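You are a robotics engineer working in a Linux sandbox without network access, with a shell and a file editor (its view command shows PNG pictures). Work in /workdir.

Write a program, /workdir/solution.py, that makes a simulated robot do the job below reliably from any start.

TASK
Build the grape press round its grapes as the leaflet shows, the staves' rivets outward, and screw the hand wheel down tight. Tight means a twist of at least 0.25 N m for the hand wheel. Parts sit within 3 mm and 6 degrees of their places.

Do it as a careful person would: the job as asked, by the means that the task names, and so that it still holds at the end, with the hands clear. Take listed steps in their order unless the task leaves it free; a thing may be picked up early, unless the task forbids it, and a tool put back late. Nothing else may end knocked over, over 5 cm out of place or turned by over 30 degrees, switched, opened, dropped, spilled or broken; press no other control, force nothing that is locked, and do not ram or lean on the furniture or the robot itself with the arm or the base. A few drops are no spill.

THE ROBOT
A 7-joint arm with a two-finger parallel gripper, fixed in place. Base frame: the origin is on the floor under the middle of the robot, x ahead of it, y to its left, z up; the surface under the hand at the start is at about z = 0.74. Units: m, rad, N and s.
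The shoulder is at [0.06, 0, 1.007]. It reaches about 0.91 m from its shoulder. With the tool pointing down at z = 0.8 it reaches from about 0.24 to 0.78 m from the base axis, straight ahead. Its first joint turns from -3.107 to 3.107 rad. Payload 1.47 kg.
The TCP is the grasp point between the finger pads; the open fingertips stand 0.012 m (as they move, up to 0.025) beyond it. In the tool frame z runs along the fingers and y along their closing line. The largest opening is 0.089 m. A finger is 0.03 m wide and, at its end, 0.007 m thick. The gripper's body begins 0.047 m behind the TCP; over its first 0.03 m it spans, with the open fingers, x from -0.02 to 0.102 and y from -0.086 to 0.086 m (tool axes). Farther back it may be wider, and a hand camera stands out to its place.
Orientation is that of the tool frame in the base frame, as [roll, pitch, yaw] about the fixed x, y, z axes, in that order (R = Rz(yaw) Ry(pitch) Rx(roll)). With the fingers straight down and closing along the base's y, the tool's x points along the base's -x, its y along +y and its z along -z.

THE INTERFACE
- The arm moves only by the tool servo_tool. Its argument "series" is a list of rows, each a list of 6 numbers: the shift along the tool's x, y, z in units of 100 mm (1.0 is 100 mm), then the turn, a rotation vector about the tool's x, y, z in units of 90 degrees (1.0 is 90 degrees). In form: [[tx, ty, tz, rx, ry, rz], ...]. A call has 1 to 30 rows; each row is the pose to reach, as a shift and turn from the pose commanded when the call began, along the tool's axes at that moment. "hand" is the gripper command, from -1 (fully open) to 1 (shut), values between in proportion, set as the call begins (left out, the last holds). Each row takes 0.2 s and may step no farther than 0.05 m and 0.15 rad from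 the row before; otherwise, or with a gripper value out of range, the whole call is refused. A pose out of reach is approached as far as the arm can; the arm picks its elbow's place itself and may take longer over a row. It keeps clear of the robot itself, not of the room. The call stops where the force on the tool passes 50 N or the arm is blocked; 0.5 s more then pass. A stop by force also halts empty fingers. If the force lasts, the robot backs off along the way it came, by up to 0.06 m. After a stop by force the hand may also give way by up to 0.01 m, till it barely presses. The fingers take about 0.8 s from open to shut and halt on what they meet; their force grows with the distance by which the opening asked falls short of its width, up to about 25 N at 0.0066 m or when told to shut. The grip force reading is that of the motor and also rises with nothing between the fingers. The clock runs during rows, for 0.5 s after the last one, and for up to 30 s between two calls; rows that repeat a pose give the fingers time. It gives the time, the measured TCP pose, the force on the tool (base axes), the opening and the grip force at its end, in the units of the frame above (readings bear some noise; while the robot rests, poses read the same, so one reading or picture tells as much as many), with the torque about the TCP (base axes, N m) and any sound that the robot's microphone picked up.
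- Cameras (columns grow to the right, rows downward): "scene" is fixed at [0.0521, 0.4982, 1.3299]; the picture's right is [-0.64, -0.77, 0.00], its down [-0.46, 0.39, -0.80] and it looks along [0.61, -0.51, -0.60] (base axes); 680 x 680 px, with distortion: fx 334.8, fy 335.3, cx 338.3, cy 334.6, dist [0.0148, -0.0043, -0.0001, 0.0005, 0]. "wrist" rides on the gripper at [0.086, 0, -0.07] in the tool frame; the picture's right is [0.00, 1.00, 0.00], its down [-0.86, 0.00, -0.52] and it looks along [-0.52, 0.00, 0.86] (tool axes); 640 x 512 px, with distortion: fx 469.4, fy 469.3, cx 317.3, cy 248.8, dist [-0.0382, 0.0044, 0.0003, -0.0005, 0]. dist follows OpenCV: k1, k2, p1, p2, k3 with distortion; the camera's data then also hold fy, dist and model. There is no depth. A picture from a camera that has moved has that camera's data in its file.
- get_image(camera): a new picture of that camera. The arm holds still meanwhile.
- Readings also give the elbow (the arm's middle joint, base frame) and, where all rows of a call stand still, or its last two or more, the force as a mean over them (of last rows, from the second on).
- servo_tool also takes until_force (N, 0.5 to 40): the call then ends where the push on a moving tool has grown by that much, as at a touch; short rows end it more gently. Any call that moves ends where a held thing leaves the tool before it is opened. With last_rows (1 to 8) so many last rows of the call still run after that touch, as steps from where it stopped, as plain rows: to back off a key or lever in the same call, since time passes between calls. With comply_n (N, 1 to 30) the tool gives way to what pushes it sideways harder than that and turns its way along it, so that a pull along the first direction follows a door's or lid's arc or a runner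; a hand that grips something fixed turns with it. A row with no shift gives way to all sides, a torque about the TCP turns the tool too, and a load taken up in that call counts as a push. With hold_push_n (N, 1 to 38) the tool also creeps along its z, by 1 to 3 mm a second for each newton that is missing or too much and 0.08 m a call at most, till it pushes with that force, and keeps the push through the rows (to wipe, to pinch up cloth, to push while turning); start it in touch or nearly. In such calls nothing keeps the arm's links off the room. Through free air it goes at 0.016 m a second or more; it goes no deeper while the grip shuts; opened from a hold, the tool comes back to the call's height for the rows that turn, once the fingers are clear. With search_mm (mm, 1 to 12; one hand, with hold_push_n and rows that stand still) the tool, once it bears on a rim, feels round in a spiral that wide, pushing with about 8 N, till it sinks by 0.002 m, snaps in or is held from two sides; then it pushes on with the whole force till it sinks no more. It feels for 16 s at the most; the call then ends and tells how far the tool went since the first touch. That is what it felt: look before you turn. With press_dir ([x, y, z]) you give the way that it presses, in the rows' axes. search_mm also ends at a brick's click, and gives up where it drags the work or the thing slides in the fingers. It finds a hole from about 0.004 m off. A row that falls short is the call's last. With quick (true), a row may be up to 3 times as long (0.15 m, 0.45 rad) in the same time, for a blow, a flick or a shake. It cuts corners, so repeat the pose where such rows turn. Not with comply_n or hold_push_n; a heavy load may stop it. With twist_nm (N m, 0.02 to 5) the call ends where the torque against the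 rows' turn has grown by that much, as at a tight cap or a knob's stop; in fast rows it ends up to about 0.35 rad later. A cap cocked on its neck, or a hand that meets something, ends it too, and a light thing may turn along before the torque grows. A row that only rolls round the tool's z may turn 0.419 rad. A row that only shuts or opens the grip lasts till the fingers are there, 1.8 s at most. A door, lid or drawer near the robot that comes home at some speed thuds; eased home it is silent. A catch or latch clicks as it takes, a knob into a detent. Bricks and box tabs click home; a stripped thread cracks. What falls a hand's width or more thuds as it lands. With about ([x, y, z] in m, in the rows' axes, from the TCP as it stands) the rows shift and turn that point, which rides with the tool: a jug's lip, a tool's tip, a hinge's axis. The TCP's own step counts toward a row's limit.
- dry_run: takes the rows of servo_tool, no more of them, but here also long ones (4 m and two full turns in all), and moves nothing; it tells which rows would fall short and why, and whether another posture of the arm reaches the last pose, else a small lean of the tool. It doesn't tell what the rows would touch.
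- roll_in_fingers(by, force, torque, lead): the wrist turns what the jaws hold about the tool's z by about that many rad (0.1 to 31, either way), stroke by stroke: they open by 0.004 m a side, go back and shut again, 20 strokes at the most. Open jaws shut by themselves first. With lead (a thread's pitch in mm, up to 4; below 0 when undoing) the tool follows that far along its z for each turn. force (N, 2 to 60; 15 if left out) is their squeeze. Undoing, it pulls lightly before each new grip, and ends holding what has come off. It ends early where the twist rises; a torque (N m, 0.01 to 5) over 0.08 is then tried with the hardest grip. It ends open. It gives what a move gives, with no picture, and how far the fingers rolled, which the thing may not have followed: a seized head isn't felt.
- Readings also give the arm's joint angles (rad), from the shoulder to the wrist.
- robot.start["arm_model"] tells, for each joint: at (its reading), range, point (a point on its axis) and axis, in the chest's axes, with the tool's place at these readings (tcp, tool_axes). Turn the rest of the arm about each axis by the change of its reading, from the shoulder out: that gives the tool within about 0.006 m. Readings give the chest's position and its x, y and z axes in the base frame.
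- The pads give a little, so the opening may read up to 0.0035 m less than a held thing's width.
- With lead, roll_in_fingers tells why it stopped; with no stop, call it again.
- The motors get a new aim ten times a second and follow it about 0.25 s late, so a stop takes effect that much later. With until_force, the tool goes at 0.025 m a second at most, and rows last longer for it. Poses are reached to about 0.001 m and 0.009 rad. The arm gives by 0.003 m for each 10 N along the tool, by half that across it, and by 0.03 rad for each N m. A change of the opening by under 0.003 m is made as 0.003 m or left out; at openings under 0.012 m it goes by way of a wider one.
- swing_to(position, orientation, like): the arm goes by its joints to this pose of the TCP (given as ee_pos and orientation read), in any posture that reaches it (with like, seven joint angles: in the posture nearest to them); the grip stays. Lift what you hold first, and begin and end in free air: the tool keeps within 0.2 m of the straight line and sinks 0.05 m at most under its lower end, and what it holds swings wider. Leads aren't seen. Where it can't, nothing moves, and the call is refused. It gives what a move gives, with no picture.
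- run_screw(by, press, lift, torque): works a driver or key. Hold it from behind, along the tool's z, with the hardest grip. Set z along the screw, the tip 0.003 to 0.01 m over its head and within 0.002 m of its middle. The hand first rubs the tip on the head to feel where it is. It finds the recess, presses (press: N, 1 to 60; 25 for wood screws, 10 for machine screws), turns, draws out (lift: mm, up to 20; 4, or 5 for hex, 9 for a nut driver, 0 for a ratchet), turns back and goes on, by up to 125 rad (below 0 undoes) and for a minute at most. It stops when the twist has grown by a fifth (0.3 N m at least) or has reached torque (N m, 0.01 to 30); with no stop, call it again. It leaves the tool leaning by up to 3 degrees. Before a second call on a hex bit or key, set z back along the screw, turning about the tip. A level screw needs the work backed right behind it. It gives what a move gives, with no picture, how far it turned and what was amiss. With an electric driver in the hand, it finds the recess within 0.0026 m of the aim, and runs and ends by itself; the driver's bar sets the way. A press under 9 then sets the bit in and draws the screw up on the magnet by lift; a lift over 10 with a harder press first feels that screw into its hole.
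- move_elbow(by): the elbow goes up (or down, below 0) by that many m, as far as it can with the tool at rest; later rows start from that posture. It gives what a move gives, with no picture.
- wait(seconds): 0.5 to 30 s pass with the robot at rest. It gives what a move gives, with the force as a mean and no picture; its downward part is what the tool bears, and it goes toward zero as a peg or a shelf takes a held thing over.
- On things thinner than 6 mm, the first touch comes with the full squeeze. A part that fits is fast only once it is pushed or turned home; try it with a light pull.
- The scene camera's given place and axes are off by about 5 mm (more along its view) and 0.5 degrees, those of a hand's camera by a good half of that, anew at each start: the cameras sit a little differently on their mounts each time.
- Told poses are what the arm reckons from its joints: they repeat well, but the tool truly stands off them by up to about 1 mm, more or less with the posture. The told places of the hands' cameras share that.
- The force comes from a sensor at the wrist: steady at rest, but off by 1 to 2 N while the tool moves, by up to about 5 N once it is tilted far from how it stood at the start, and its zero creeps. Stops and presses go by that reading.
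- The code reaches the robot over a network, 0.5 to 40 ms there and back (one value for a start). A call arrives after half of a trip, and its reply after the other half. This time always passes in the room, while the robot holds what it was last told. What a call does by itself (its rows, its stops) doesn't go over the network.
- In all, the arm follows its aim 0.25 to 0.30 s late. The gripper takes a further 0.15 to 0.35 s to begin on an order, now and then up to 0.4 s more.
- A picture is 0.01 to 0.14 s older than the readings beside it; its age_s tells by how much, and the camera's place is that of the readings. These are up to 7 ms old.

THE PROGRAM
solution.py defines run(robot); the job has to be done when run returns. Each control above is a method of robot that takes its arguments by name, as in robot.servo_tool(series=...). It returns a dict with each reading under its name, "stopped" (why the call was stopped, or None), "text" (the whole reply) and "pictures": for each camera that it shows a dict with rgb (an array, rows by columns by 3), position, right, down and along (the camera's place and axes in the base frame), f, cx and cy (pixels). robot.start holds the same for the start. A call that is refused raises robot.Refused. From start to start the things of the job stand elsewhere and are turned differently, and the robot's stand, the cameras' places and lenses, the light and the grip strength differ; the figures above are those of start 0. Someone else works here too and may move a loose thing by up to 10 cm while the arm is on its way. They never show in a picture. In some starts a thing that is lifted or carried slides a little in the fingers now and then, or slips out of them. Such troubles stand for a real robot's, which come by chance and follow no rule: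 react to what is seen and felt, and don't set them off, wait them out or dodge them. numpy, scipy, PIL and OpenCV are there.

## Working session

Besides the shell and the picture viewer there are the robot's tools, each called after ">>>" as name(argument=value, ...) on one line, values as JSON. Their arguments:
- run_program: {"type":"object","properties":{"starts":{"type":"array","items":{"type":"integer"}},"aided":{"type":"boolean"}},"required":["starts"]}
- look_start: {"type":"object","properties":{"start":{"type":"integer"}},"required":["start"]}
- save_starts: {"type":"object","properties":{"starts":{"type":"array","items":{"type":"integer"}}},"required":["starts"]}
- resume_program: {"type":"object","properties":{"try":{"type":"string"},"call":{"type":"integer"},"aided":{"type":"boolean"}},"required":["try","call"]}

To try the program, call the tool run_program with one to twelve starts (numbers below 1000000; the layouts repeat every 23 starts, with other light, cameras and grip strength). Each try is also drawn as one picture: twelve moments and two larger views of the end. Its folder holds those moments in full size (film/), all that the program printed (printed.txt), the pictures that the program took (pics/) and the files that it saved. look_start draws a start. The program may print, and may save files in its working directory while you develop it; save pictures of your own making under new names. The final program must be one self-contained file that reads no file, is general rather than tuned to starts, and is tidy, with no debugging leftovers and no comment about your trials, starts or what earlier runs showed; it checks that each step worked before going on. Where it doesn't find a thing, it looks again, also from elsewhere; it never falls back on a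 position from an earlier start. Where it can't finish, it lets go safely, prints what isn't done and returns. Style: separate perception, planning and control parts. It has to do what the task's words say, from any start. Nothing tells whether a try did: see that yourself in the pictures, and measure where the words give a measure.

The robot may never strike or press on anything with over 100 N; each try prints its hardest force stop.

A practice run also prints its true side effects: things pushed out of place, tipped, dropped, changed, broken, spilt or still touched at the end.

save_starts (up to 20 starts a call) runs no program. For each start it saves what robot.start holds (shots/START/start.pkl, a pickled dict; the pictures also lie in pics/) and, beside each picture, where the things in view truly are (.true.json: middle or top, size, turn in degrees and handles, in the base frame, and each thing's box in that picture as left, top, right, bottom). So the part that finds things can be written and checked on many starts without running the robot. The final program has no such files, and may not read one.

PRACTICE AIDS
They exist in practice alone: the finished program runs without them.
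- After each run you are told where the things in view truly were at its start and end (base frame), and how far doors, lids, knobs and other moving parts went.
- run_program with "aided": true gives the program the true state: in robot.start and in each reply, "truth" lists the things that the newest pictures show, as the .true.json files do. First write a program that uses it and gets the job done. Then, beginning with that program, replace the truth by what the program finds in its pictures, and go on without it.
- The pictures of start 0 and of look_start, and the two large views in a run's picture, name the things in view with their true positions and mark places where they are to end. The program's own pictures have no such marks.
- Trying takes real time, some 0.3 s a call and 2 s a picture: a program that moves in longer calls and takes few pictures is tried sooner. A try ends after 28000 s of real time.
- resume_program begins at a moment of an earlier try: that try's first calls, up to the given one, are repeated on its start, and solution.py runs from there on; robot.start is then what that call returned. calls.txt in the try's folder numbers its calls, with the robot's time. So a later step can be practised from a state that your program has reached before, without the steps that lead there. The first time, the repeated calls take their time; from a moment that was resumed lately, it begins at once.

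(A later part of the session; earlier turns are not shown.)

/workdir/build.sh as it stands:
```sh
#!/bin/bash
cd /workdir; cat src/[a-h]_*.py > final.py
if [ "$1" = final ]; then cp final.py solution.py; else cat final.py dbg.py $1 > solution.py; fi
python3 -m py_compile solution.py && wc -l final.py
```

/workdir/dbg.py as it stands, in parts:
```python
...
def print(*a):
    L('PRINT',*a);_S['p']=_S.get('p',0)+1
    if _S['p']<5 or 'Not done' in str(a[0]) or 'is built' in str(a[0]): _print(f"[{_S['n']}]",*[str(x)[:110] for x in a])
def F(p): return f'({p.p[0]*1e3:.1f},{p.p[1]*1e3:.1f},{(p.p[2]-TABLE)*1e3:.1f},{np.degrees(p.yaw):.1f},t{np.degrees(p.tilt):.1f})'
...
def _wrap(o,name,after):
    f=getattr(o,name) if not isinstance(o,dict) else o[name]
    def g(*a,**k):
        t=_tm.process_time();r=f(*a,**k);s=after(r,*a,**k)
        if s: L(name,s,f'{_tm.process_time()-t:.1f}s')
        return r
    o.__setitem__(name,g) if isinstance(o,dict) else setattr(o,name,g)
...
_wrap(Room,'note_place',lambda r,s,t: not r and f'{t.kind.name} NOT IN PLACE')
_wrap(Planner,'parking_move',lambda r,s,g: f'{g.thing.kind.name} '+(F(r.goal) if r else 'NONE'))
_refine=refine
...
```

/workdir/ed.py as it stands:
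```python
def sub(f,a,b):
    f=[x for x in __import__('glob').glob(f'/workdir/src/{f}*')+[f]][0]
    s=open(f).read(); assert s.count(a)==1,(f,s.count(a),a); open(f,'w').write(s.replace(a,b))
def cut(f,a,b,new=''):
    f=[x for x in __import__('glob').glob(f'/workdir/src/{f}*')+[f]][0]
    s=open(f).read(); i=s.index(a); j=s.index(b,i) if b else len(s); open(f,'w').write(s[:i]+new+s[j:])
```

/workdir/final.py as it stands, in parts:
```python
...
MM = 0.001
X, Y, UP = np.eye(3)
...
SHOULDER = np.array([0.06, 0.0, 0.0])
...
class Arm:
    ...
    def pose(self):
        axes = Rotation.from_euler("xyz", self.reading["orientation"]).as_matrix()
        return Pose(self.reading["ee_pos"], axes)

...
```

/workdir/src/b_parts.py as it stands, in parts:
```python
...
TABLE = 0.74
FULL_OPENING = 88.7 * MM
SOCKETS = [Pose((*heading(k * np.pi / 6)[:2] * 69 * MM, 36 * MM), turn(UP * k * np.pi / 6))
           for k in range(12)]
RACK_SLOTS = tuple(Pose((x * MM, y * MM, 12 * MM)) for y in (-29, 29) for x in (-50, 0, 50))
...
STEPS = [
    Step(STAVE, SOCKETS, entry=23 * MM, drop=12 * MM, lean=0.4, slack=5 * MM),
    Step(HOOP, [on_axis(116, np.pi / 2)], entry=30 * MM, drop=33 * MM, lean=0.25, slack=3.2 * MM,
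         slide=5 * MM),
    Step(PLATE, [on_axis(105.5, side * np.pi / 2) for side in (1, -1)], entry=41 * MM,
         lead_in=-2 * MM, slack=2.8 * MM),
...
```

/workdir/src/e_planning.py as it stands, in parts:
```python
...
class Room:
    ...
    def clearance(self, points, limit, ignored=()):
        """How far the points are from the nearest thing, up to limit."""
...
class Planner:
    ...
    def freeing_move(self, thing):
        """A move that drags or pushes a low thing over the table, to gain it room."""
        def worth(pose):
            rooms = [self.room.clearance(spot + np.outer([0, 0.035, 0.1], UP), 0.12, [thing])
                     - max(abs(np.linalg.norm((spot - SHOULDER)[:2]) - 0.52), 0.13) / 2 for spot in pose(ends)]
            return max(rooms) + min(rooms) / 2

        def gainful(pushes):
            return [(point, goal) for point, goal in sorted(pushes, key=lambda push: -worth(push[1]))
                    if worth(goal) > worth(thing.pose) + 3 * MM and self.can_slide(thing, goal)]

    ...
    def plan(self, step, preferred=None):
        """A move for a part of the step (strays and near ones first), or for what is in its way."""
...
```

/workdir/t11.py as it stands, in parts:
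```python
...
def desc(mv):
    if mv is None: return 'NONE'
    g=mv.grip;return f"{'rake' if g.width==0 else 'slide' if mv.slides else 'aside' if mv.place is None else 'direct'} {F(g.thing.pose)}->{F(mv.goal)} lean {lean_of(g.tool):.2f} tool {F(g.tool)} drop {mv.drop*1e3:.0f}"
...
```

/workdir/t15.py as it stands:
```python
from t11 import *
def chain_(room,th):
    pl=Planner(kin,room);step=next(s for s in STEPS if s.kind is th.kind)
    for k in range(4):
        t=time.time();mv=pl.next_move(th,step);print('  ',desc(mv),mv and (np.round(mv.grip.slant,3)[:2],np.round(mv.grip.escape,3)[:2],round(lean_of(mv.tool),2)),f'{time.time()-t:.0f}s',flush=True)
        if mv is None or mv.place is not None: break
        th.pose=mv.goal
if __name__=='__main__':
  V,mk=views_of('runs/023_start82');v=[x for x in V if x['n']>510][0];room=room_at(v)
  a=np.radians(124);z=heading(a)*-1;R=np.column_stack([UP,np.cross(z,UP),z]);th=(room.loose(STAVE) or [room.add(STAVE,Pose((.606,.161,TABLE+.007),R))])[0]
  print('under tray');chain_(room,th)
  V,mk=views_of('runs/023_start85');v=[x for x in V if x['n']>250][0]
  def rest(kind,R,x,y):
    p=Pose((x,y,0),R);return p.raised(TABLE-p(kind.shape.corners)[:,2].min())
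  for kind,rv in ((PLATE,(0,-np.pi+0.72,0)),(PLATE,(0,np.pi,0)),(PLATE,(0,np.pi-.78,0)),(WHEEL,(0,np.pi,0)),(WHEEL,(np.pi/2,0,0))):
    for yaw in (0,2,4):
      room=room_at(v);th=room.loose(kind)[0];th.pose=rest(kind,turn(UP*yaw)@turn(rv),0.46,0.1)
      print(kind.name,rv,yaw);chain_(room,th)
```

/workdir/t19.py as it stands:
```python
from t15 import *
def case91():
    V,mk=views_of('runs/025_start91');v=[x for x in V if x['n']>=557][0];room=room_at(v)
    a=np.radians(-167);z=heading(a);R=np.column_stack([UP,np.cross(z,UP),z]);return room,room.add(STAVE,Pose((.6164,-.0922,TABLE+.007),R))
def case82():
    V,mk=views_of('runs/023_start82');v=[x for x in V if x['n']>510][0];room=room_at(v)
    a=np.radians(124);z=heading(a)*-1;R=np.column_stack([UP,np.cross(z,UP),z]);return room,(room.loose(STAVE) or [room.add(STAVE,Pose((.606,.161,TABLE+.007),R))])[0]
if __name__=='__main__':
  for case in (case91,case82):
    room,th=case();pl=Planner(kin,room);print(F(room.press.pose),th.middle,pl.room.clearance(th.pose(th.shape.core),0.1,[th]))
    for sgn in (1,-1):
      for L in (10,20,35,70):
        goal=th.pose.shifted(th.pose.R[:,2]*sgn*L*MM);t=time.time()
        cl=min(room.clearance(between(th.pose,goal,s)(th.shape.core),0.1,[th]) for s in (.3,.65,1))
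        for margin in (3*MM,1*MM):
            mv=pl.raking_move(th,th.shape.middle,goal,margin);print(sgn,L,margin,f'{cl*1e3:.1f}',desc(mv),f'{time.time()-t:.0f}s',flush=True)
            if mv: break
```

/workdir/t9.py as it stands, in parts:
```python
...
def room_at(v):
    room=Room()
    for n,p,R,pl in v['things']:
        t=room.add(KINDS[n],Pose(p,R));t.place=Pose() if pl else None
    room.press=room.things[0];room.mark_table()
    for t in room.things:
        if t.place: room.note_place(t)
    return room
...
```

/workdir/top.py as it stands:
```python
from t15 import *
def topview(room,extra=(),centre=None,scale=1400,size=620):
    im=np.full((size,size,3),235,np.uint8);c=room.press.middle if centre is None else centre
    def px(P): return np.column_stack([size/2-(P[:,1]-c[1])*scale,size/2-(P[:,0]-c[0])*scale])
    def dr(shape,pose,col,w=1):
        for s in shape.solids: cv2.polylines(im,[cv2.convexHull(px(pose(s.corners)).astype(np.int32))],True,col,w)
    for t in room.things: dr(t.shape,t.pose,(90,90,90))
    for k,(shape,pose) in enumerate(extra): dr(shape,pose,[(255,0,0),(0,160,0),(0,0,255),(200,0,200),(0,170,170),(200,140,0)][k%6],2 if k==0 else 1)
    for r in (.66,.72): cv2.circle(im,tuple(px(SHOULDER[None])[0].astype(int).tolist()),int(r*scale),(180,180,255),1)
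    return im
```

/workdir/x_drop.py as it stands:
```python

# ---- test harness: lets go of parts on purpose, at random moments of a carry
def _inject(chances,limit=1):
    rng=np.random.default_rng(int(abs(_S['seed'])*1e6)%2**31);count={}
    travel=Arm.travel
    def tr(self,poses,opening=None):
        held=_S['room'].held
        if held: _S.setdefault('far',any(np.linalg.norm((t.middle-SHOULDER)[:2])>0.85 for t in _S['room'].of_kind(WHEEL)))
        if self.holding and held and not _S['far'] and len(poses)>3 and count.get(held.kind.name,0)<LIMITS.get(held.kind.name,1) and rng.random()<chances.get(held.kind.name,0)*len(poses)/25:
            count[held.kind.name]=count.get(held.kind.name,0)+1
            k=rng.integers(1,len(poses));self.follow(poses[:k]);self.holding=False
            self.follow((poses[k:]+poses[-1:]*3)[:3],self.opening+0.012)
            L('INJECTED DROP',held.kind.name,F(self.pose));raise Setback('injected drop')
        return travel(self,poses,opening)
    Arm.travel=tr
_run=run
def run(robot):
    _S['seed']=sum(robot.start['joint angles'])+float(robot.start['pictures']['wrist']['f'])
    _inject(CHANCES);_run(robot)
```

View /workdir/v/a.png

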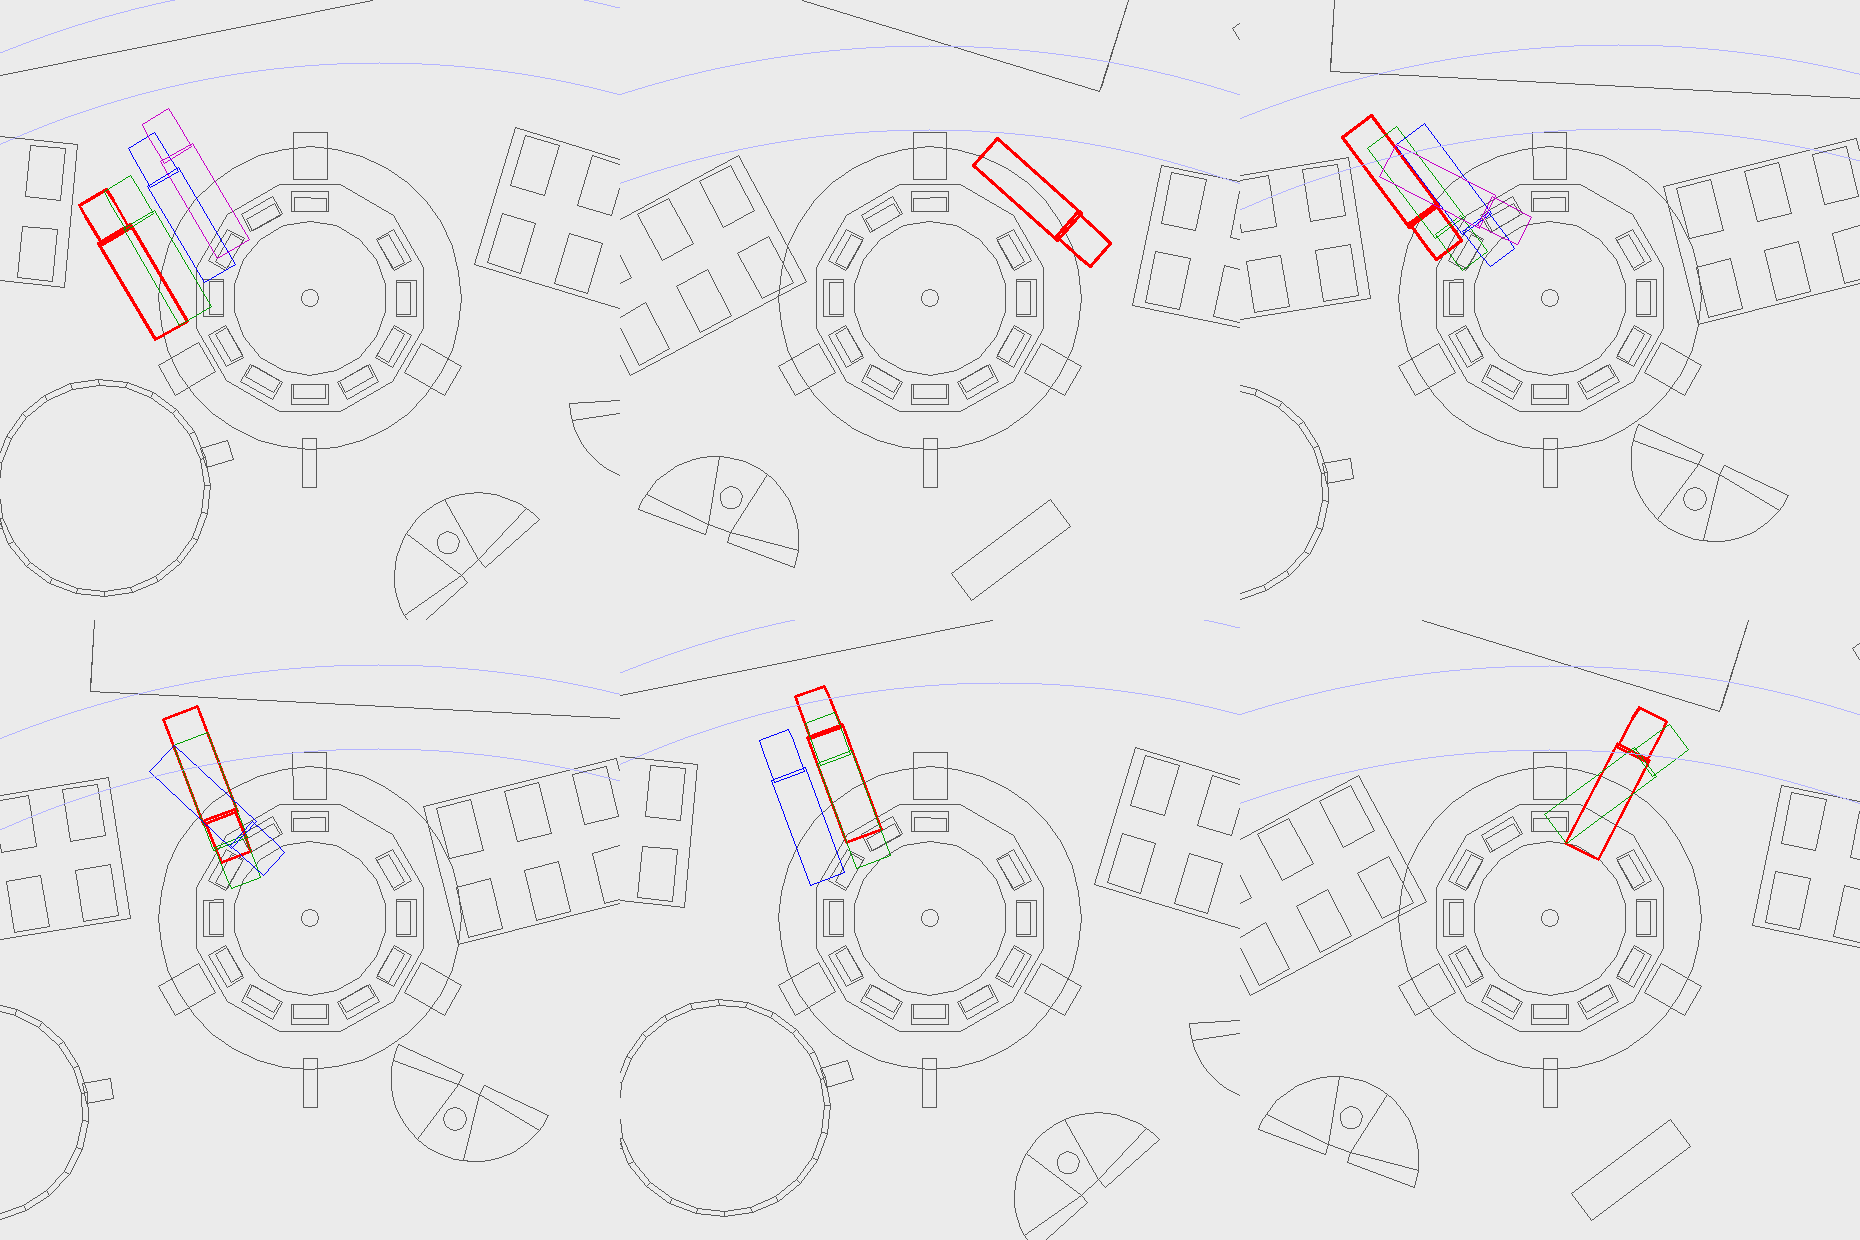

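```bash
cd /workdir && python3 - <<'EOF'
from ed import *
cut('e_','''        def worth(pose):
            rooms =''','''        def gainful''','''        def room_at(spot):
            room = min(self.room.clearance(spot + np.outer([0, 0.035, 0.1], UP), 0.12, [thing]),
                       np.linalg.norm((spot - self.room.press.pose.p)[:2]) - TRAY_RADIUS)
            return room - max(abs(np.linalg.norm((spot - SHOULDER)[:2]) - 0.52), 0.17)

        def worth(pose):
            return np.sort([room_at(spot) for spot in pose(ends)]) @ (0.5, 1)

''')
sub('b_','FULL_OPENING = 88.7 * MM\n','FULL_OPENING = 88.7 * MM\nTRAY_RADIUS = 108 * MM\n')
EOF
(OMP_NUM_THREADS=1 timeout 560 python3 t20.py 1 60 > v/mc1.txt 2>&1 &) ; OMP_NUM_THREADS=1 timeout 560 python3 t20.py 2 60 > v/mc2.txt 2>&1; sleep 8; cat v/mc1.txt v/mc2.txt | grep -c .; cat v/mc1.txt v/mc2.txt | grep -c True;  cat v/mc1.txt v/mc2.txt | grep -v "True"
cat > /tmp/q.py <<'EOF'
import sys;sys.path.insert(0,'/workdir')
from t19 import *
for case in (case91,case82):
    room,th=case();pl=Planner(kin,room)
    for k in range(5):
        mv=pl.plan(STEPS[0],th);print(mv and mv.grip.thing.kind.name,desc(mv))
        if mv is None or not mv.slides: break
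        mv.grip.thing.pose=mv.goal;mv.grip.thing.made_way=mv.grip.thing is not th
EOF
OMP_NUM_THREADS=1 timeout 200 python3 /tmp/q.py
```

```text
120
109
1 12 91 r104 a-40 rel86 [1, 0, 0] False ['drag:rack']  16s
1 14 92 r105 a65 rel-7 [-1, 0, 0] False ['drag']  8s
1 18 91 r101 a-53 rel80 [1, 0, 0] False ['drag:rack']  15s
1 49 89 r112 a79 rel-66 [-1, 0, 0] False ['drag:rack', 'drag']  10s
1 51 89 r103 a61 rel-38 [1, 0, 0] False ['drag:rack', 'drag']  9s
2 1 94 r115 a54 rel-64 [-1, 0, 0] False ['drag:rack']  9s
2 3 91 r101 a-57 rel68 [1, 0, 0] False ['drag:rack']  8s
2 9 86 r105 a-50 rel-82 [-1, 0, 0] False []  8s
2 25 88 r103 a47 rel-74 [1, 0, 0] False ['drag:rack']  16s
2 26 96 r106 a36 rel-86 [0, 1, 0] False []  4s
2 51 86 r108 a-27 rel-1 [1, 0, 0] False ['rake']  5s
rack slide (609.8,-190.4,0.0,-82.0)->(621.4,-223.4,0.0,-82.0) lean 0.00 tool (631.5,-136.8,40.9,8.0) drop 0
stave rake (616.4,-92.2,7.0,0.0)->(582.3,-100.1,7.0,0.0) lean 0.38 tool (632.0,-108.8,34.1,-77.0) drop 0
stave aside (582.3,-100.1,7.0,0.0)->(492.2,-208.8,0.0,-30.0) lean 0.92 tool (478.2,-124.1,28.5,13.0) drop 0
stave rake (606.0,161.0,7.0,0.0)->(589.2,143.1,7.0,0.0) lean 0.80 tool (622.6,186.6,33.7,-73.1) drop 0
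None NONE
```

```bash
cd /workdir && python3 - <<'EOF'
from ed import *
cut('e_','''            room = min(self.room.clearance(spot + np.outer([0, 0.035''','''        def worth''','''            from_tray = np.linalg.norm((spot - self.room.press.pose.p)[:2]) - TRAY_RADIUS
            return (self.room.clearance(spot + np.outer([0, 0.035, 0.1], UP), 0.12, [thing])
                    + 2 * min(from_tray, 40 * MM)
                    - 2 * max(abs(np.linalg.norm((spot - SHOULDER)[:2]) - 0.52), 0.17))

''')
sub('e_',"worth(thing.pose) + 3 * MM","worth(thing.pose) + 6 * MM")
EOF
(OMP_NUM_THREADS=1 timeout 560 python3 t20.py 1 60 > v/mc1.txt 2>&1 &) ; OMP_NUM_THREADS=1 timeout 560 python3 t20.py 2 60 > v/mc2.txt 2>&1; sleep 8; cat v/mc1.txt v/mc2.txt | grep -c .; cat v/mc1.txt v/mc2.txt | grep -c True;  cat v/mc1.txt v/mc2.txt | grep -v "True"
OMP_NUM_THREADS=1 timeout 200 python3 /tmp/q.py
```

```text
120
110
1 7 86 r119 a-31 rel71 [1, 0, 0] False ['rake']  6s
1 12 91 r104 a-40 rel86 [1, 0, 0] False ['drag:rack', 'rake']  17s
1 18 91 r101 a-53 rel80 [1, 0, 0] False ['drag:rack']  12s
1 44 89 r114 a25 rel-14 [-1, 0, 0] False ['rake']  7s
2 3 91 r101 a-57 rel68 [1, 0, 0] False ['drag:rack']  11s
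2 9 86 r105 a-50 rel-82 [-1, 0, 0] False []  8s
2 25 88 r103 a47 rel-74 [1, 0, 0] False ['drag:rack']  13s
2 26 96 r106 a36 rel-86 [0, 1, 0] False []  5s
2 46 95 r101 a-84 rel-27 [1, 0, 0] False []  5s
2 51 86 r108 a-27 rel-1 [1, 0, 0] False ['rake']  5s
rack slide (609.8,-190.4,0.0,-82.0)->(621.4,-223.4,0.0,-82.0) lean 0.00 tool (631.5,-136.8,40.9,8.0) drop 0
stave rake (616.4,-92.2,7.0,0.0)->(582.3,-100.1,7.0,0.0) lean 0.38 tool (632.0,-108.8,34.1,-77.0) drop 0
stave aside (582.3,-100.1,7.0,0.0)->(492.2,-208.8,0.0,-30.0) lean 0.92 tool (478.2,-124.1,28.5,13.0) drop 0
stave rake (606.0,161.0,7.0,0.0)->(589.2,143.1,7.0,0.0) lean 0.80 tool (622.6,186.6,33.7,-73.1) drop 0
None NONE
```

```bash
cd /workdir && cat > x_c.py <<'EOF'

CHANCES={'stave':0.08,'hoop':0.6,'half plate':0.4,'dark block':0.3,'cross block':0.6,'washer':0.6,'hand wheel':0.6};LIMITS={'stave':1,'half plate':2,'dark block':1}
EOF
python3 - <<'EOF'
s=open('/workdir/dbg.py').read()
s=s.replace("_wrap(Planner,'parking_move'","_wrap(Planner,'clearing_move',lambda r,s,t: f'{t.kind.name} {F(t.pose)} ASIDE '+(F(r.goal) if r else 'NONE'))\n_wrap(Scout,'relocate',lambda r,s,t,v,reach,sw: len(v)>2 and f'REFRESH {t.kind.name} {r} {F(t.pose)}')\n_wrap(Planner,'parking_move'")
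open('/workdir/dbg.py','w').write(s)
EOF
./build.sh "x_drop.py x_c.py"
```

```text
2435 final.py
```

>>> run_program(starts=[97,218,232,242,212,225,102,103,104,105,106,107], aided=true)

```text
start 97: the program ran to its end; ended at 1216 s after 677 calls; force stops 0; side effects: gp block0 on the floor; picture: runs/029_start97/film.png
truly, at the start (base frame, m): oak stave middle [0.692, 0.345, 0.807], turned 59.0 degrees; oak stave middle [0.666, 0.303, 0.807], turned 59.0 degrees; oak stave middle [0.64, 0.26, 0.807], turned 59.0 degrees; oak stave middle [0.741, 0.315, 0.807], turned 59.0 degrees; oak stave middle [0.715, 0.273, 0.807], turned 59.0 degrees; oak stave middle [0.69, 0.23, 0.807], turned 59.0 degrees; oak stave middle [0.642, -0.108, 0.807], turned -88.0 degrees; oak stave middle [0.643, -0.158, 0.807], turned -88.0 degrees; oak stave middle [0.645, -0.208, 0.807], turned -88.0 degrees; oak stave middle [0.7, -0.106, 0.807], turned -88.0 degrees; oak stave middle [0.701, -0.156, 0.807], turned -88.0 degrees; oak stave middle [0.703, -0.206, 0.807], turned -88.0 degrees; press hoop middle [0.486, 0.283, 0.748], turned -85.0 degrees; half plate middle [0.459, -0.059, 0.758], turned 157.0 degrees; dark block middle [0.536, -0.194, 0.752], turned -56.0 degrees; half plate middle [0.557, -0.368, 0.758], turned 15.0 degrees
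truly, at the end (base frame, m): oak stave middle [0.66, 0.085, 0.831], turned 30.0 degrees; oak stave middle [0.635, 0.11, 0.831], turned 60.0 degrees; oak stave middle [0.6, 0.12, 0.831], turned 90.0 degrees; oak stave middle [0.53, 0.05, 0.831], turned -180.0 degrees; oak stave middle [0.54, 0.085, 0.831], turned 150.0 degrees; oak stave middle [0.565, 0.11, 0.831], turned 121.0 degrees; oak stave middle [0.6, -0.019, 0.831], turned -89.0 degrees; oak stave middle [0.565, -0.009, 0.831], turned -120.0 degrees; oak stave middle [0.635, -0.01, 0.831], turned -59.0 degrees; oak stave middle [0.66, 0.016, 0.831], turned -30.0 degrees; oak stave middle [0.54, 0.016, 0.831], turned -150.0 degrees; oak stave middle [0.669, 0.051, 0.831], turned 0.0 degrees; press hoop middle [0.6, 0.051, 0.864], turned -91.0 degrees; half plate middle [0.6, 0.08, 0.864], turned 90.0 degrees; dark block middle [-0.004, -0.542, 0.012], turned 35.0 degrees; half plate middle [0.601, 0.02, 0.864], turned -90.0 degrees
[222] stave: injected drop
[368] dark block: injected drop
[666] looking round: there is no clear path
[666] looking round: there is no clear path
[677] Not done: dark block, cross block, washer, hand wheel.

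start 218: the program ran to its end; ended at 1859 s after 981 calls; force stops 0; side effects: none; picture: runs/029_start218/film.png
truly, at the start (base frame, m): oak stave middle [0.621, 0.321, 0.807], turned 100.0 degrees; oak stave middle [0.629, 0.271, 0.807], turned 100.0 degrees; oak stave middle [0.638, 0.222, 0.807], turned 100.0 degrees; oak stave middle [0.678, 0.331, 0.807], turned 100.0 degrees; oak stave middle [0.687, 0.281, 0.807], turned 100.0 degrees; oak stave middle [0.695, 0.232, 0.807], turned 100.0 degrees; oak stave middle [0.637, -0.115, 0.807], turned -57.0 degrees; oak stave middle [0.665, -0.157, 0.807], turned -57.0 degrees; oak stave middle [0.692, -0.199, 0.807], turned -57.0 degrees; oak stave middle [0.686, -0.083, 0.807], turned -57.0 degrees; oak stave middle [0.713, -0.125, 0.807], turned -57.0 degrees; oak stave middle [0.741, -0.167, 0.807], turned -57.0 degrees; press hoop middle [0.493, 0.33, 0.748], turned 93.0 degrees; half plate middle [0.443, -0.082, 0.758], turned 7.0 degrees; dark block middle [0.619, -0.37, 0.752], turned 128.0 degrees; half plate middle [0.806, -0.336, 0.758], turned -124.0 degrees
truly, at the end (base frame, m): oak stave middle [0.54, 0.135, 0.831], turned 150.0 degrees; oak stave middle [0.6, 0.17, 0.831], turned 90.0 degrees; oak stave middle [0.565, 0.16, 0.831], turned 120.0 degrees; oak stave middle [0.531, 0.1, 0.831], turned -180.0 degrees; oak stave middle [0.66, 0.134, 0.831], turned 30.0 degrees; oak stave middle [0.635, 0.16, 0.831], turned 60.0 degrees; oak stave middle [0.6, 0.031, 0.831], turned -90.0 degrees; oak stave middle [0.635, 0.04, 0.831], turned -61.0 degrees; oak stave middle [0.669, 0.1, 0.831], turned 0.0 degrees; oak stave middle [0.565, 0.04, 0.831], turned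 -120.0 degrees; oak stave middle [0.66, 0.066, 0.831], turned -30.0 degrees; oak stave middle [0.54, 0.065, 0.831], turned -150.0 degrees; press hoop middle [0.6, 0.1, 0.864], turned 89.0 degrees; half plate middle [0.6, 0.131, 0.864], turned 90.0 degrees; dark block middle [0.625, 0.1, 0.874], turned 90.0 degrees; half plate middle [0.6, 0.069, 0.864], turned -90.0 degrees
[147] stave: injected drop
[330] half plate: injected drop
[362] half plate: the fingers closed to 0 mm
[408] dark block: injected drop
[981] Not done: cross block, washer, hand wheel.

start 232: the program ran to its end; ended at 1213 s after 566 calls; force stops 0; side effects: none; picture: runs/029_start232/film.png
truly, at the start (base frame, m): oak stave middle [0.582, 0.28, 0.807], turned 114.0 degrees; oak stave middle [0.602, 0.235, 0.807], turned 114.0 degrees; oak stave middle [0.622, 0.189, 0.807], turned 114.0 degrees; oak stave middle [0.635, 0.304, 0.807], turned 114.0 degrees; oak stave middle [0.655, 0.258, 0.807], turned 114.0 degrees; oak stave middle [0.675, 0.212, 0.807], turned 114.0 degrees; oak stave middle [0.537, -0.108, 0.807], turned -89.0 degrees; oak stave middle [0.538, -0.158, 0.807], turned -89.0 degrees; oak stave middle [0.538, -0.208, 0.807], turned -89.0 degrees; oak stave middle [0.595, -0.107, 0.807], turned -89.0 degrees; oak stave middle [0.596, -0.157, 0.807], turned -89.0 degrees; oak stave middle [0.596, -0.207, 0.807], turned -89.0 degrees; press hoop middle [0.43, 0.291, 0.748], turned -90.0 degrees; half plate middle [0.37, -0.023, 0.758], turned -118.0 degrees; dark block middle [0.408, -0.21, 0.752], turned -19.0 degrees; half plate middle [0.402, -0.134, 0.758], turned -96.0 degrees
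truly, at the end (base frame, m): oak stave middle [0.516, 0.11, 0.831], turned 120.0 degrees; oak stave middle [0.55, 0.121, 0.831], turned 90.0 degrees; oak stave middle [0.586, 0.111, 0.831], turned 60.0 degrees; oak stave middle [0.61, 0.085, 0.831], turned 29.0 degrees; oak stave middle [0.49, 0.085, 0.831], turned 150.0 degrees; oak stave middle [0.48, 0.051, 0.831], turned 180.0 degrees; oak stave middle [0.55, -0.019, 0.831], turned -90.0 degrees; oak stave middle [0.515, -0.01, 0.831], turned -120.0 degrees; oak stave middle [0.585, -0.009, 0.831], turned -60.0 degrees; oak stave middle [0.61, 0.016, 0.831], turned -30.0 degrees; oak stave middle [0.49, 0.015, 0.831], turned -150.0 degrees; oak stave middle [0.619, 0.051, 0.831], turned 0.0 degrees; press hoop middle [0.549, 0.052, 0.864], turned -90.0 degrees; half plate middle [0.55, 0.02, 0.864], turned -90.0 degrees; dark block middle [0.524, 0.051, 0.874], turned 90.0 degrees; half plate middle [0.55, 0.081, 0.864], turned 90.0 degrees
[229] hoop: the fingers closed to 0 mm
[246] hoop: injected drop
[325] half plate: injected drop
[392] dark block: injected drop
[566] The press is built and tight.

start 242: the program ran to its end; ended at 1438 s after 678 calls; force stops 0; side effects: gp hoop was dropped, not set down; gp plate1 was dropped, not set down; gp wheel was dropped, not set down; picture: runs/029_start242/film.png
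truly, at the start (base frame, m): oak stave middle [0.639, 0.224, 0.807], turned 63.0 degrees; oak stave middle [0.616, 0.179, 0.807], turned 63.0 degrees; oak stave middle [0.594, 0.135, 0.807], turned 63.0 degrees; oak stave middle [0.691, 0.197, 0.807], turned 63.0 degrees; oak stave middle [0.668, 0.153, 0.807], turned 63.0 degrees; oak stave middle [0.645, 0.108, 0.807], turned 63.0 degrees; oak stave middle [0.597, -0.227, 0.807], turned -63.0 degrees; oak stave middle [0.619, -0.272, 0.807], turned -63.0 degrees; oak stave middle [0.641, -0.317, 0.807], turned -63.0 degrees; oak stave middle [0.649, -0.201, 0.807], turned -63.0 degrees; oak stave middle [0.671, -0.246, 0.807], turned -63.0 degrees; oak stave middle [0.693, -0.291, 0.807], turned -63.0 degrees; press hoop middle [0.392, 0.161, 0.748], turned 79.0 degrees; half plate middle [0.397, -0.111, 0.758], turned -104.0 degrees; dark block middle [0.563, -0.418, 0.752], turned -85.0 degrees; half plate middle [0.435, -0.275, 0.758], turned -141.0 degrees
truly, at the end (base frame, m): oak stave middle [0.49, 0.035, 0.831], turned 150.0 degrees; oak stave middle [0.515, 0.06, 0.831], turned 120.0 degrees; oak stave middle [0.55, 0.07, 0.831], turned 90.0 degrees; oak stave middle [0.619, 0.0, 0.831], turned 0.0 degrees; oak stave middle [0.61, 0.035, 0.831], turned 30.0 degrees; oak stave middle [0.585, 0.061, 0.831], turned 60.0 degrees; oak stave middle [0.55, -0.069, 0.831], turned -90.0 degrees; oak stave middle [0.585, -0.06, 0.831], turned -60.0 degrees; oak stave middle [0.61, -0.034, 0.831], turned -30.0 degrees; oak stave middle [0.515, -0.06, 0.831], turned -120.0 degrees; oak stave middle [0.49, -0.035, 0.831], turned -150.0 degrees; oak stave middle [0.481, 0.0, 0.831], turned -180.0 degrees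; press hoop middle [0.55, 0.0, 0.864], turned 90.0 degrees; half plate middle [0.549, -0.03, 0.864], turned -89.0 degrees; dark block middle [0.525, 0.0, 0.874], turned -90.0 degrees; half plate middle [0.55, 0.03, 0.864], turned 90.0 degrees
[238] hoop: injected drop
[351] half plate: injected drop
[381] half plate: injected drop
[429] dark block: injected drop
[678] The press is built and tight.

start 212: the program ran to its end; ended at 1648 s after 814 calls; force stops 0; side effects: none; picture: runs/029_start212/film.png
truly, at the start (base frame, m): oak stave middle [0.692, 0.345, 0.807], turned 59.0 degrees; oak stave middle [0.666, 0.303, 0.807], turned 59.0 degrees; oak stave middle [0.64, 0.26, 0.807], turned 59.0 degrees; oak stave middle [0.741, 0.315, 0.807], turned 59.0 degrees; oak stave middle [0.715, 0.273, 0.807], turned 59.0 degrees; oak stave middle [0.69, 0.23, 0.807], turned 59.0 degrees; oak stave middle [0.642, -0.108, 0.807], turned -88.0 degrees; oak stave middle [0.643, -0.158, 0.807], turned -88.0 degrees; oak stave middle [0.645, -0.208, 0.807], turned -88.0 degrees; oak stave middle [0.7, -0.106, 0.807], turned -88.0 degrees; oak stave middle [0.701, -0.156, 0.807], turned -88.0 degrees; oak stave middle [0.703, -0.206, 0.807], turned -88.0 degrees; press hoop middle [0.486, 0.283, 0.748], turned -85.0 degrees; half plate middle [0.459, -0.059, 0.758], turned 157.0 degrees; dark block middle [0.536, -0.194, 0.752], turned -56.0 degrees; half plate middle [0.557, -0.368, 0.758], turned 15.0 degrees
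truly, at the end (base frame, m): oak stave middle [0.66, 0.085, 0.831], turned 30.0 degrees; oak stave middle [0.635, 0.11, 0.831], turned 59.0 degrees; oak stave middle [0.53, 0.05, 0.831], turned -180.0 degrees; oak stave middle [0.54, 0.085, 0.831], turned 150.0 degrees; oak stave middle [0.565, 0.111, 0.831], turned 120.0 degrees; oak stave middle [0.6, -0.02, 0.831], turned -90.0 degrees; oak stave middle [0.565, -0.01, 0.831], turned -120.0 degrees; oak stave middle [0.635, -0.01, 0.831], turned -60.0 degrees; oak stave middle [0.66, 0.016, 0.831], turned -30.0 degrees; oak stave middle [0.54, 0.015, 0.831], turned -150.0 degrees; oak stave middle [0.669, 0.051, 0.831], turned 0.0 degrees; press hoop middle [0.6, 0.051, 0.864], turned -91.0 degrees; half plate middle [0.6, 0.079, 0.864], turned 90.0 degrees; dark block middle [0.575, 0.051, 0.874], turned 90.0 degrees; half plate middle [0.601, 0.02, 0.864], turned -90.0 degrees; dark block middle [0.625, 0.051, 0.874], turned -90.0 degrees
[67] stave: injected drop
[329] half plate: injected drop
[357] half plate: the part left the fingers
[411] half plate: no grip was found
[814] Not done: hand wheel.

start 225: the program ran to its end; ended at 1391 s after 640 calls; force stops 0; side effects: none; picture: runs/029_start225/film.png
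truly, at the start (base frame, m): oak stave middle [0.526, 0.228, 0.807], turned 109.0 degrees; oak stave middle [0.543, 0.181, 0.807], turned 109.0 degrees; oak stave middle [0.559, 0.134, 0.807], turned 109.0 degrees; oak stave middle [0.581, 0.247, 0.807], turned 109.0 degrees; oak stave middle [0.598, 0.2, 0.807], turned 109.0 degrees; oak stave middle [0.614, 0.153, 0.807], turned 109.0 degrees; oak stave middle [0.505, -0.224, 0.807], turned -89.0 degrees; oak stave middle [0.506, -0.274, 0.807], turned -89.0 degrees; oak stave middle [0.507, -0.324, 0.807], turned -89.0 degrees; oak stave middle [0.563, -0.224, 0.807], turned -89.0 degrees; oak stave middle [0.564, -0.274, 0.807], turned -89.0 degrees; oak stave middle [0.565, -0.324, 0.807], turned -89.0 degrees; press hoop middle [0.363, 0.175, 0.748], turned -99.0 degrees; half plate middle [0.313, -0.178, 0.758], turned -13.0 degrees; dark block middle [0.432, -0.435, 0.752], turned -22.0 degrees; half plate middle [0.36, -0.33, 0.758], turned -104.0 degrees
truly, at the end (base frame, m): oak stave middle [0.535, 0.01, 0.831], turned 60.0 degrees; oak stave middle [0.5, 0.019, 0.831], turned 90.0 degrees; oak stave middle [0.465, 0.011, 0.831], turned 120.0 degrees; oak stave middle [0.44, -0.015, 0.831], turned 150.0 degrees; oak stave middle [0.56, -0.015, 0.831], turned 30.0 degrees; oak stave middle [0.569, -0.05, 0.831], turned 0.0 degrees; oak stave middle [0.5, -0.119, 0.831], turned -90.0 degrees; oak stave middle [0.465, -0.11, 0.831], turned -120.0 degrees; oak stave middle [0.44, -0.084, 0.831], turned -150.0 degrees; oak stave middle [0.535, -0.11, 0.831], turned -60.0 degrees; oak stave middle [0.56, -0.084, 0.831], turned -30.0 degrees; oak stave middle [0.431, -0.05, 0.831], turned 180.0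 degrees; press hoop middle [0.5, -0.049, 0.864], turned -90.0 degrees; half plate middle [0.5, -0.081, 0.864], turned -90.0 degrees; dark block middle [0.475, -0.051, 0.874], turned 90.0 degrees; half plate middle [0.501, -0.019, 0.864], turned 88.0 degrees
[140] stave: the part left the fingers
[264] hoop: injected drop
[295] hoop: it sits askew in the fingers
[297] hoop: the part left the fingers
[640] The press is built and tight.

start 102: the program ran to its end; ended at 1485 s after 781 calls; force stops 0; side effects: none; picture: runs/029_start102/film.png
truly, at the start (base frame, m): oak stave middle [0.59, 0.39, 0.807], turned 76.0 degrees; oak stave middle [0.578, 0.342, 0.807], turned 76.0 degrees; oak stave middle [0.566, 0.293, 0.807], turned 76.0 degrees; oak stave middle [0.646, 0.376, 0.807], turned 76.0 degrees; oak stave middle [0.634, 0.328, 0.807], turned 76.0 degrees; oak stave middle [0.622, 0.279, 0.807], turned 76.0 degrees; oak stave middle [0.628, -0.021, 0.807], turned -121.0 degrees; oak stave middle [0.602, -0.063, 0.807], turned -121.0 degrees; oak stave middle [0.576, -0.106, 0.807], turned -121.0 degrees; oak stave middle [0.677, -0.051, 0.807], turned -121.0 degrees; oak stave middle [0.651, -0.094, 0.807], turned -121.0 degrees; oak stave middle [0.625, -0.136, 0.807], turned -121.0 degrees; press hoop middle [0.415, 0.305, 0.748], turned -104.0 degrees; half plate middle [0.411, 0.015, 0.758], turned 38.0 degrees; dark block middle [0.617, -0.219, 0.752], turned -170.0 degrees; half plate middle [0.407, -0.108, 0.758], turned 79.0 degrees
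truly, at the end (base frame, m): oak stave middle [0.588, 0.161, 0.832], turned 60.0 degrees; oak stave middle [0.514, 0.162, 0.831], turned 120.0 degrees; oak stave middle [0.481, 0.1, 0.831], turned -180.0 degrees; oak stave middle [0.61, 0.135, 0.831], turned 30.0 degrees; oak stave middle [0.49, 0.135, 0.831], turned 152.0 degrees; oak stave middle [0.516, 0.042, 0.831], turned -120.0 degrees; oak stave middle [0.584, 0.041, 0.831], turned -61.0 degrees; oak stave middle [0.55, 0.032, 0.831], turned -90.0 degrees; oak stave middle [0.619, 0.101, 0.831], turned 0.0 degrees; oak stave middle [0.491, 0.066, 0.831], turned -150.0 degrees; oak stave middle [0.61, 0.066, 0.831], turned -30.0 degrees; press hoop middle [0.551, 0.104, 0.865], turned -92.0 degrees; half plate middle [0.551, 0.13, 0.864], turned 93.0 degrees; dark block middle [0.58, 0.1, 0.874], turned -89.0 degrees; half plate middle [0.555, 0.07, 0.864], turned -85.0 degrees; dark block middle [0.525, 0.097, 0.874], turned 91.0 degrees
[165] stave: injected drop
[273] hoop: injected drop
[330] half plate: the fingers closed to 0 mm
[347] half plate: injected drop
[781] Not done: dark block, cross block, washer, hand wheel.

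start 103: the program ran to its end; ended at 1263 s after 576 calls; force stops 0; side effects: none; picture: runs/029_start103/film.png
truly, at the start (base frame, m): oak stave middle [0.621, 0.321, 0.807], turned 100.0 degrees; oak stave middle [0.629, 0.272, 0.807], turned 100.0 degrees; oak stave middle [0.638, 0.222, 0.807], turned 100.0 degrees; oak stave middle [0.678, 0.331, 0.807], turned 100.0 degrees; oak stave middle [0.686, 0.282, 0.807], turned 100.0 degrees; oak stave middle [0.695, 0.232, 0.807], turned 100.0 degrees; oak stave middle [0.637, -0.115, 0.807], turned -57.0 degrees; oak stave middle [0.665, -0.157, 0.807], turned -57.0 degrees; oak stave middle [0.692, -0.199, 0.807], turned -57.0 degrees; oak stave middle [0.686, -0.083, 0.807], turned -57.0 degrees; oak stave middle [0.713, -0.125, 0.807], turned -57.0 degrees; oak stave middle [0.741, -0.167, 0.807], turned -57.0 degrees; press hoop middle [0.492, 0.33, 0.748], turned 93.0 degrees; half plate middle [0.443, -0.082, 0.758], turned 7.0 degrees; dark block middle [0.619, -0.37, 0.752], turned 128.0 degrees; half plate middle [0.806, -0.335, 0.758], turned -124.0 degrees
truly, at the end (base frame, m): oak stave middle [0.54, 0.135, 0.831], turned 150.0 degrees; oak stave middle [0.6, 0.17, 0.831], turned 90.0 degrees; oak stave middle [0.565, 0.161, 0.831], turned 120.0 degrees; oak stave middle [0.669, 0.1, 0.831], turned 0.0 degrees; oak stave middle [0.53, 0.101, 0.831], turned 180.0 degrees; oak stave middle [0.66, 0.135, 0.831], turned 30.0 degrees; oak stave middle [0.6, 0.031, 0.831], turned -90.0 degrees; oak stave middle [0.635, 0.04, 0.831], turned -60.0 degrees; oak stave middle [0.635, 0.161, 0.831], turned 60.0 degrees; oak stave middle [0.566, 0.04, 0.831], turned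 -120.0 degrees; oak stave middle [0.66, 0.066, 0.831], turned -30.0 degrees; oak stave middle [0.54, 0.065, 0.831], turned -150.0 degrees; press hoop middle [0.601, 0.1, 0.864], turned 90.0 degrees; half plate middle [0.601, 0.131, 0.864], turned 90.0 degrees; dark block middle [0.625, 0.101, 0.874], turned -90.0 degrees; half plate middle [0.601, 0.07, 0.864], turned -90.0 degrees
[148] stave: injected drop
[346] dark block: injected drop
[409] cross block: injected drop
[457] washer: injected drop
[576] The press is built and tight.

start 104: the program ran to its end; ended at 997 s after 489 calls; force stops 0; side effects: gp plate1 on the floor; picture: runs/029_start104/film.png
truly, at the start (base frame, m): oak stave middle [0.639, 0.224, 0.807], turned 63.0 degrees; oak stave middle [0.616, 0.179, 0.807], turned 63.0 degrees; oak stave middle [0.594, 0.135, 0.807], turned 63.0 degrees; oak stave middle [0.691, 0.197, 0.807], turned 63.0 degrees; oak stave middle [0.668, 0.153, 0.807], turned 63.0 degrees; oak stave middle [0.645, 0.108, 0.807], turned 63.0 degrees; oak stave middle [0.597, -0.227, 0.807], turned -63.0 degrees; oak stave middle [0.619, -0.272, 0.807], turned -63.0 degrees; oak stave middle [0.641, -0.317, 0.807], turned -63.0 degrees; oak stave middle [0.649, -0.201, 0.807], turned -63.0 degrees; oak stave middle [0.671, -0.246, 0.807], turned -63.0 degrees; oak stave middle [0.693, -0.291, 0.807], turned -63.0 degrees; press hoop middle [0.392, 0.161, 0.748], turned 79.0 degrees; half plate middle [0.397, -0.111, 0.758], turned -104.0 degrees; dark block middle [0.563, -0.418, 0.752], turned -85.0 degrees; half plate middle [0.435, -0.275, 0.758], turned -141.0 degrees
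truly, at the end (base frame, m): oak stave middle [0.49, 0.035, 0.831], turned 150.0 degrees; oak stave middle [0.515, 0.06, 0.831], turned 120.0 degrees; oak stave middle [0.55, 0.069, 0.831], turned 90.0 degrees; oak stave middle [0.585, 0.061, 0.831], turned 60.0 degrees; oak stave middle [0.55, -0.068, 0.831], turned -90.0 degrees; oak stave middle [0.516, -0.059, 0.831], turned -120.0 degrees; oak stave middle [0.49, -0.035, 0.831], turned -150.0 degrees; oak stave middle [0.48, 0.0, 0.831], turned -180.0 degrees; press hoop middle [0.549, 0.0, 0.864], turned 93.0 degrees; half plate middle [0.551, -0.03, 0.864], turned -89.0 degrees; dark block middle [0.563, -0.418, 0.752], turned -85.0 degrees; dark block middle [0.442, -0.413, 0.752], turned -6.0 degrees; pale bridge block middle [0.419, -0.51, 0.751], turned -52.0 degrees; brass collar middle [0.549, 0.315, 0.747], turned 53.0 degrees; hand wheel middle [0.503, 0.477, 0.752], turned -153.0 degrees
[230] hoop: injected drop
[255] hoop: the fingers met something on their way down
[283] hoop: the fingers met something on their way down
[347] half plate: injected drop
[489] Not done: half plate, dark block, cross block, washer, hand wheel.

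start 105: the program ran to its end; ended at 328 s after 180 calls; force stops 0; side effects: none; picture: runs/029_start105/film.png
truly, at the start (base frame, m): oak stave middle [0.603, 0.339, 0.807], turned 72.0 degrees; oak stave middle [0.588, 0.291, 0.807], turned 72.0 degrees; oak stave middle [0.573, 0.244, 0.807], turned 72.0 degrees; oak stave middle [0.659, 0.321, 0.807], turned 72.0 degrees; oak stave middle [0.643, 0.274, 0.807], turned 72.0 degrees; oak stave middle [0.628, 0.226, 0.807], turned 72.0 degrees; oak stave middle [0.621, -0.094, 0.807], turned -94.0 degrees; oak stave middle [0.617, -0.144, 0.807], turned -94.0 degrees; oak stave middle [0.614, -0.194, 0.807], turned -94.0 degrees; oak stave middle [0.679, -0.098, 0.807], turned -94.0 degrees; oak stave middle [0.675, -0.148, 0.807], turned -94.0 degrees; oak stave middle [0.672, -0.198, 0.807], turned -94.0 degrees; press hoop middle [0.419, 0.312, 0.748], turned -170.0 degrees; half plate middle [0.41, -0.007, 0.758], turned 148.0 degrees; dark block middle [0.67, -0.336, 0.752], turned 43.0 degrees; half plate middle [0.464, -0.201, 0.758], turned 85.0 degrees
truly, at the end (base frame, m): oak stave middle [0.603, 0.339, 0.807], turned 72.0 degrees; oak stave middle [0.588, 0.291, 0.807], turned 72.0 degrees; oak stave middle [0.55, 0.12, 0.831], turned 90.0 degrees; oak stave middle [0.659, 0.321, 0.807], turned 72.0 degrees; oak stave middle [0.643, 0.274, 0.807], turned 72.0 degrees; oak stave middle [0.628, 0.226, 0.807], turned 72.0 degrees; oak stave middle [0.55, -0.019, 0.831], turned -91.0 degrees; oak stave middle [0.515, -0.01, 0.831], turned -120.0 degrees; oak stave middle [0.526, -0.119, 0.795], turned -90.0 degrees; oak stave middle [0.679, -0.098, 0.807],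 turned -94.0 degrees; oak stave middle [0.675, -0.148, 0.807], turned -94.0 degrees; oak stave middle [0.672, -0.198, 0.807], turned -94.0 degrees; press hoop middle [0.419, 0.312, 0.748], turned -170.0 degrees; half plate middle [0.41, -0.007, 0.758], turned 148.0 degrees; dark block middle [0.67, -0.336, 0.752], turned 43.0 degrees; half plate middle [0.464, -0.201, 0.758], turned 85.0 degrees
[100] stave: injected drop
[161] stave: the pose wasn't reached
[169] stave: the pose wasn't reached
[170] stave: the pose wasn't reached
[180] Not done: stave, hoop, half plate, dark block, cross block, washer, hand wheel.

start 106: the program ran to its end; ended at 1647 s after 756 calls; force stops 0; side effects: none; picture: runs/029_start106/film.png
truly, at the start (base frame, m): oak stave middle [0.543, 0.348, 0.807], turned 106.0 degrees; oak stave middle [0.556, 0.299, 0.807], turned 106.0 degrees; oak stave middle [0.57, 0.251, 0.807], turned 106.0 degrees; oak stave middle [0.599, 0.363, 0.807], turned 106.0 degrees; oak stave middle [0.612, 0.315, 0.807], turned 106.0 degrees; oak stave middle [0.626, 0.267, 0.807], turned 106.0 degrees; oak stave middle [0.559, -0.142, 0.807], turned -56.0 degrees; oak stave middle [0.587, -0.184, 0.807], turned -56.0 degrees; oak stave middle [0.615, -0.226, 0.807], turned -56.0 degrees; oak stave middle [0.607, -0.11, 0.807], turned -56.0 degrees; oak stave middle [0.635, -0.152, 0.807], turned -56.0 degrees; oak stave middle [0.663, -0.193, 0.807], turned -56.0 degrees; press hoop middle [0.371, 0.288, 0.748], turned 58.0 degrees; half plate middle [0.396, 0.005, 0.758], turned 119.0 degrees; dark block middle [0.462, -0.386, 0.752], turned -5.0 degrees; half plate middle [0.384, -0.167, 0.758], turned 80.0 degrees
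truly, at the end (base frame, m): oak stave middle [0.585, 0.11, 0.831], turned 60.0 degrees; oak stave middle [0.515, 0.111, 0.831], turned 120.0 degrees; oak stave middle [0.55, 0.119, 0.831], turned 90.0 degrees; oak stave middle [0.481, 0.051, 0.831], turned -180.0 degrees; oak stave middle [0.61, 0.085, 0.831], turned 30.0 degrees; oak stave middle [0.49, 0.085, 0.831], turned 150.0 degrees; oak stave middle [0.55, -0.019, 0.831], turned -90.0 degrees; oak stave middle [0.516, -0.009, 0.831], turned -120.0 degrees; oak stave middle [0.49, 0.016, 0.831], turned -150.0 degrees; oak stave middle [0.584, -0.009, 0.831], turned -60.0 degrees; oak stave middle [0.61, 0.016, 0.831], turned -30.0 degrees; oak stave middle [0.619, 0.051, 0.831], turned 0.0 degrees; press hoop middle [0.55, 0.049, 0.864], turned 89.0 degrees; half plate middle [0.55, 0.081, 0.864], turned 90.0 degrees; dark block middle [0.575, 0.051, 0.874], turned 90.0 degrees; half plate middle [0.55, 0.021, 0.864], turned -91.0 degrees
[271] half plate: the part left the fingers
[302] half plate: injected drop
[363] half plate: injected drop
[422] half plate: the part left the fingers
[756] The press is built and tight.

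start 107: the program ran to its end; ended at 1261 s after 579 calls; force stops 0; side effects: none; picture: runs/029_start107/film.png
truly, at the start (base frame, m): oak stave middle [0.543, 0.244, 0.807], turned 112.0 degrees; oak stave middle [0.562, 0.197, 0.807], turned 112.0 degrees; oak stave middle [0.58, 0.151, 0.807], turned 112.0 degrees; oak stave middle [0.597, 0.265, 0.807], turned 112.0 degrees; oak stave middle [0.615, 0.219, 0.807], turned 112.0 degrees; oak stave middle [0.634, 0.173, 0.807], turned 112.0 degrees; oak stave middle [0.444, -0.189, 0.807], turned -90.0 degrees; oak stave middle [0.444, -0.239, 0.807], turned -90.0 degrees; oak stave middle [0.444, -0.289, 0.807], turned -90.0 degrees; oak stave middle [0.502, -0.19, 0.807], turned -90.0 degrees; oak stave middle [0.502, -0.24, 0.807], turned -90.0 degrees; oak stave middle [0.502, -0.29, 0.807], turned -90.0 degrees; press hoop middle [0.345, 0.287, 0.748], turned 144.0 degrees; half plate middle [0.318, -0.041, 0.758], turned -27.0 degrees; dark block middle [0.485, -0.346, 0.752], turned 0.0 degrees; half plate middle [0.321, -0.228, 0.758], turned -87.0 degrees
truly, at the end (base frame, m): oak stave middle [0.465, 0.06, 0.831], turned 120.0 degrees; oak stave middle [0.5, 0.07, 0.831], turned 90.0 degrees; oak stave middle [0.535, 0.06, 0.831], turned 60.0 degrees; oak stave middle [0.56, 0.035, 0.831], turned 30.0 degrees; oak stave middle [0.44, 0.035, 0.831], turned 150.0 degrees; oak stave middle [0.569, 0.0, 0.831], turned 0.0 degrees; oak stave middle [0.5, -0.069, 0.831], turned -90.0 degrees; oak stave middle [0.465, -0.06, 0.831], turned -120.0 degrees; oak stave middle [0.535, -0.06, 0.831], turned -60.0 degrees; oak stave middle [0.44, -0.035, 0.831], turned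 -150.0 degrees; oak stave middle [0.56, -0.034, 0.831], turned -30.0 degrees; oak stave middle [0.431, 0.0, 0.831], turned 180.0 degrees; press hoop middle [0.5, 0.0, 0.864], turned 90.0 degrees; half plate middle [0.5, -0.03, 0.864], turned -90.0 degrees; dark block middle [0.524, 0.0, 0.874], turned -90.0 degrees; half plate middle [0.5, 0.031, 0.864], turned 89.0 degrees
[222] stave: injected drop
[288] hoop: injected drop
[401] dark block: injected drop
[482] washer: injected drop
[579] The press is built and tight.
```

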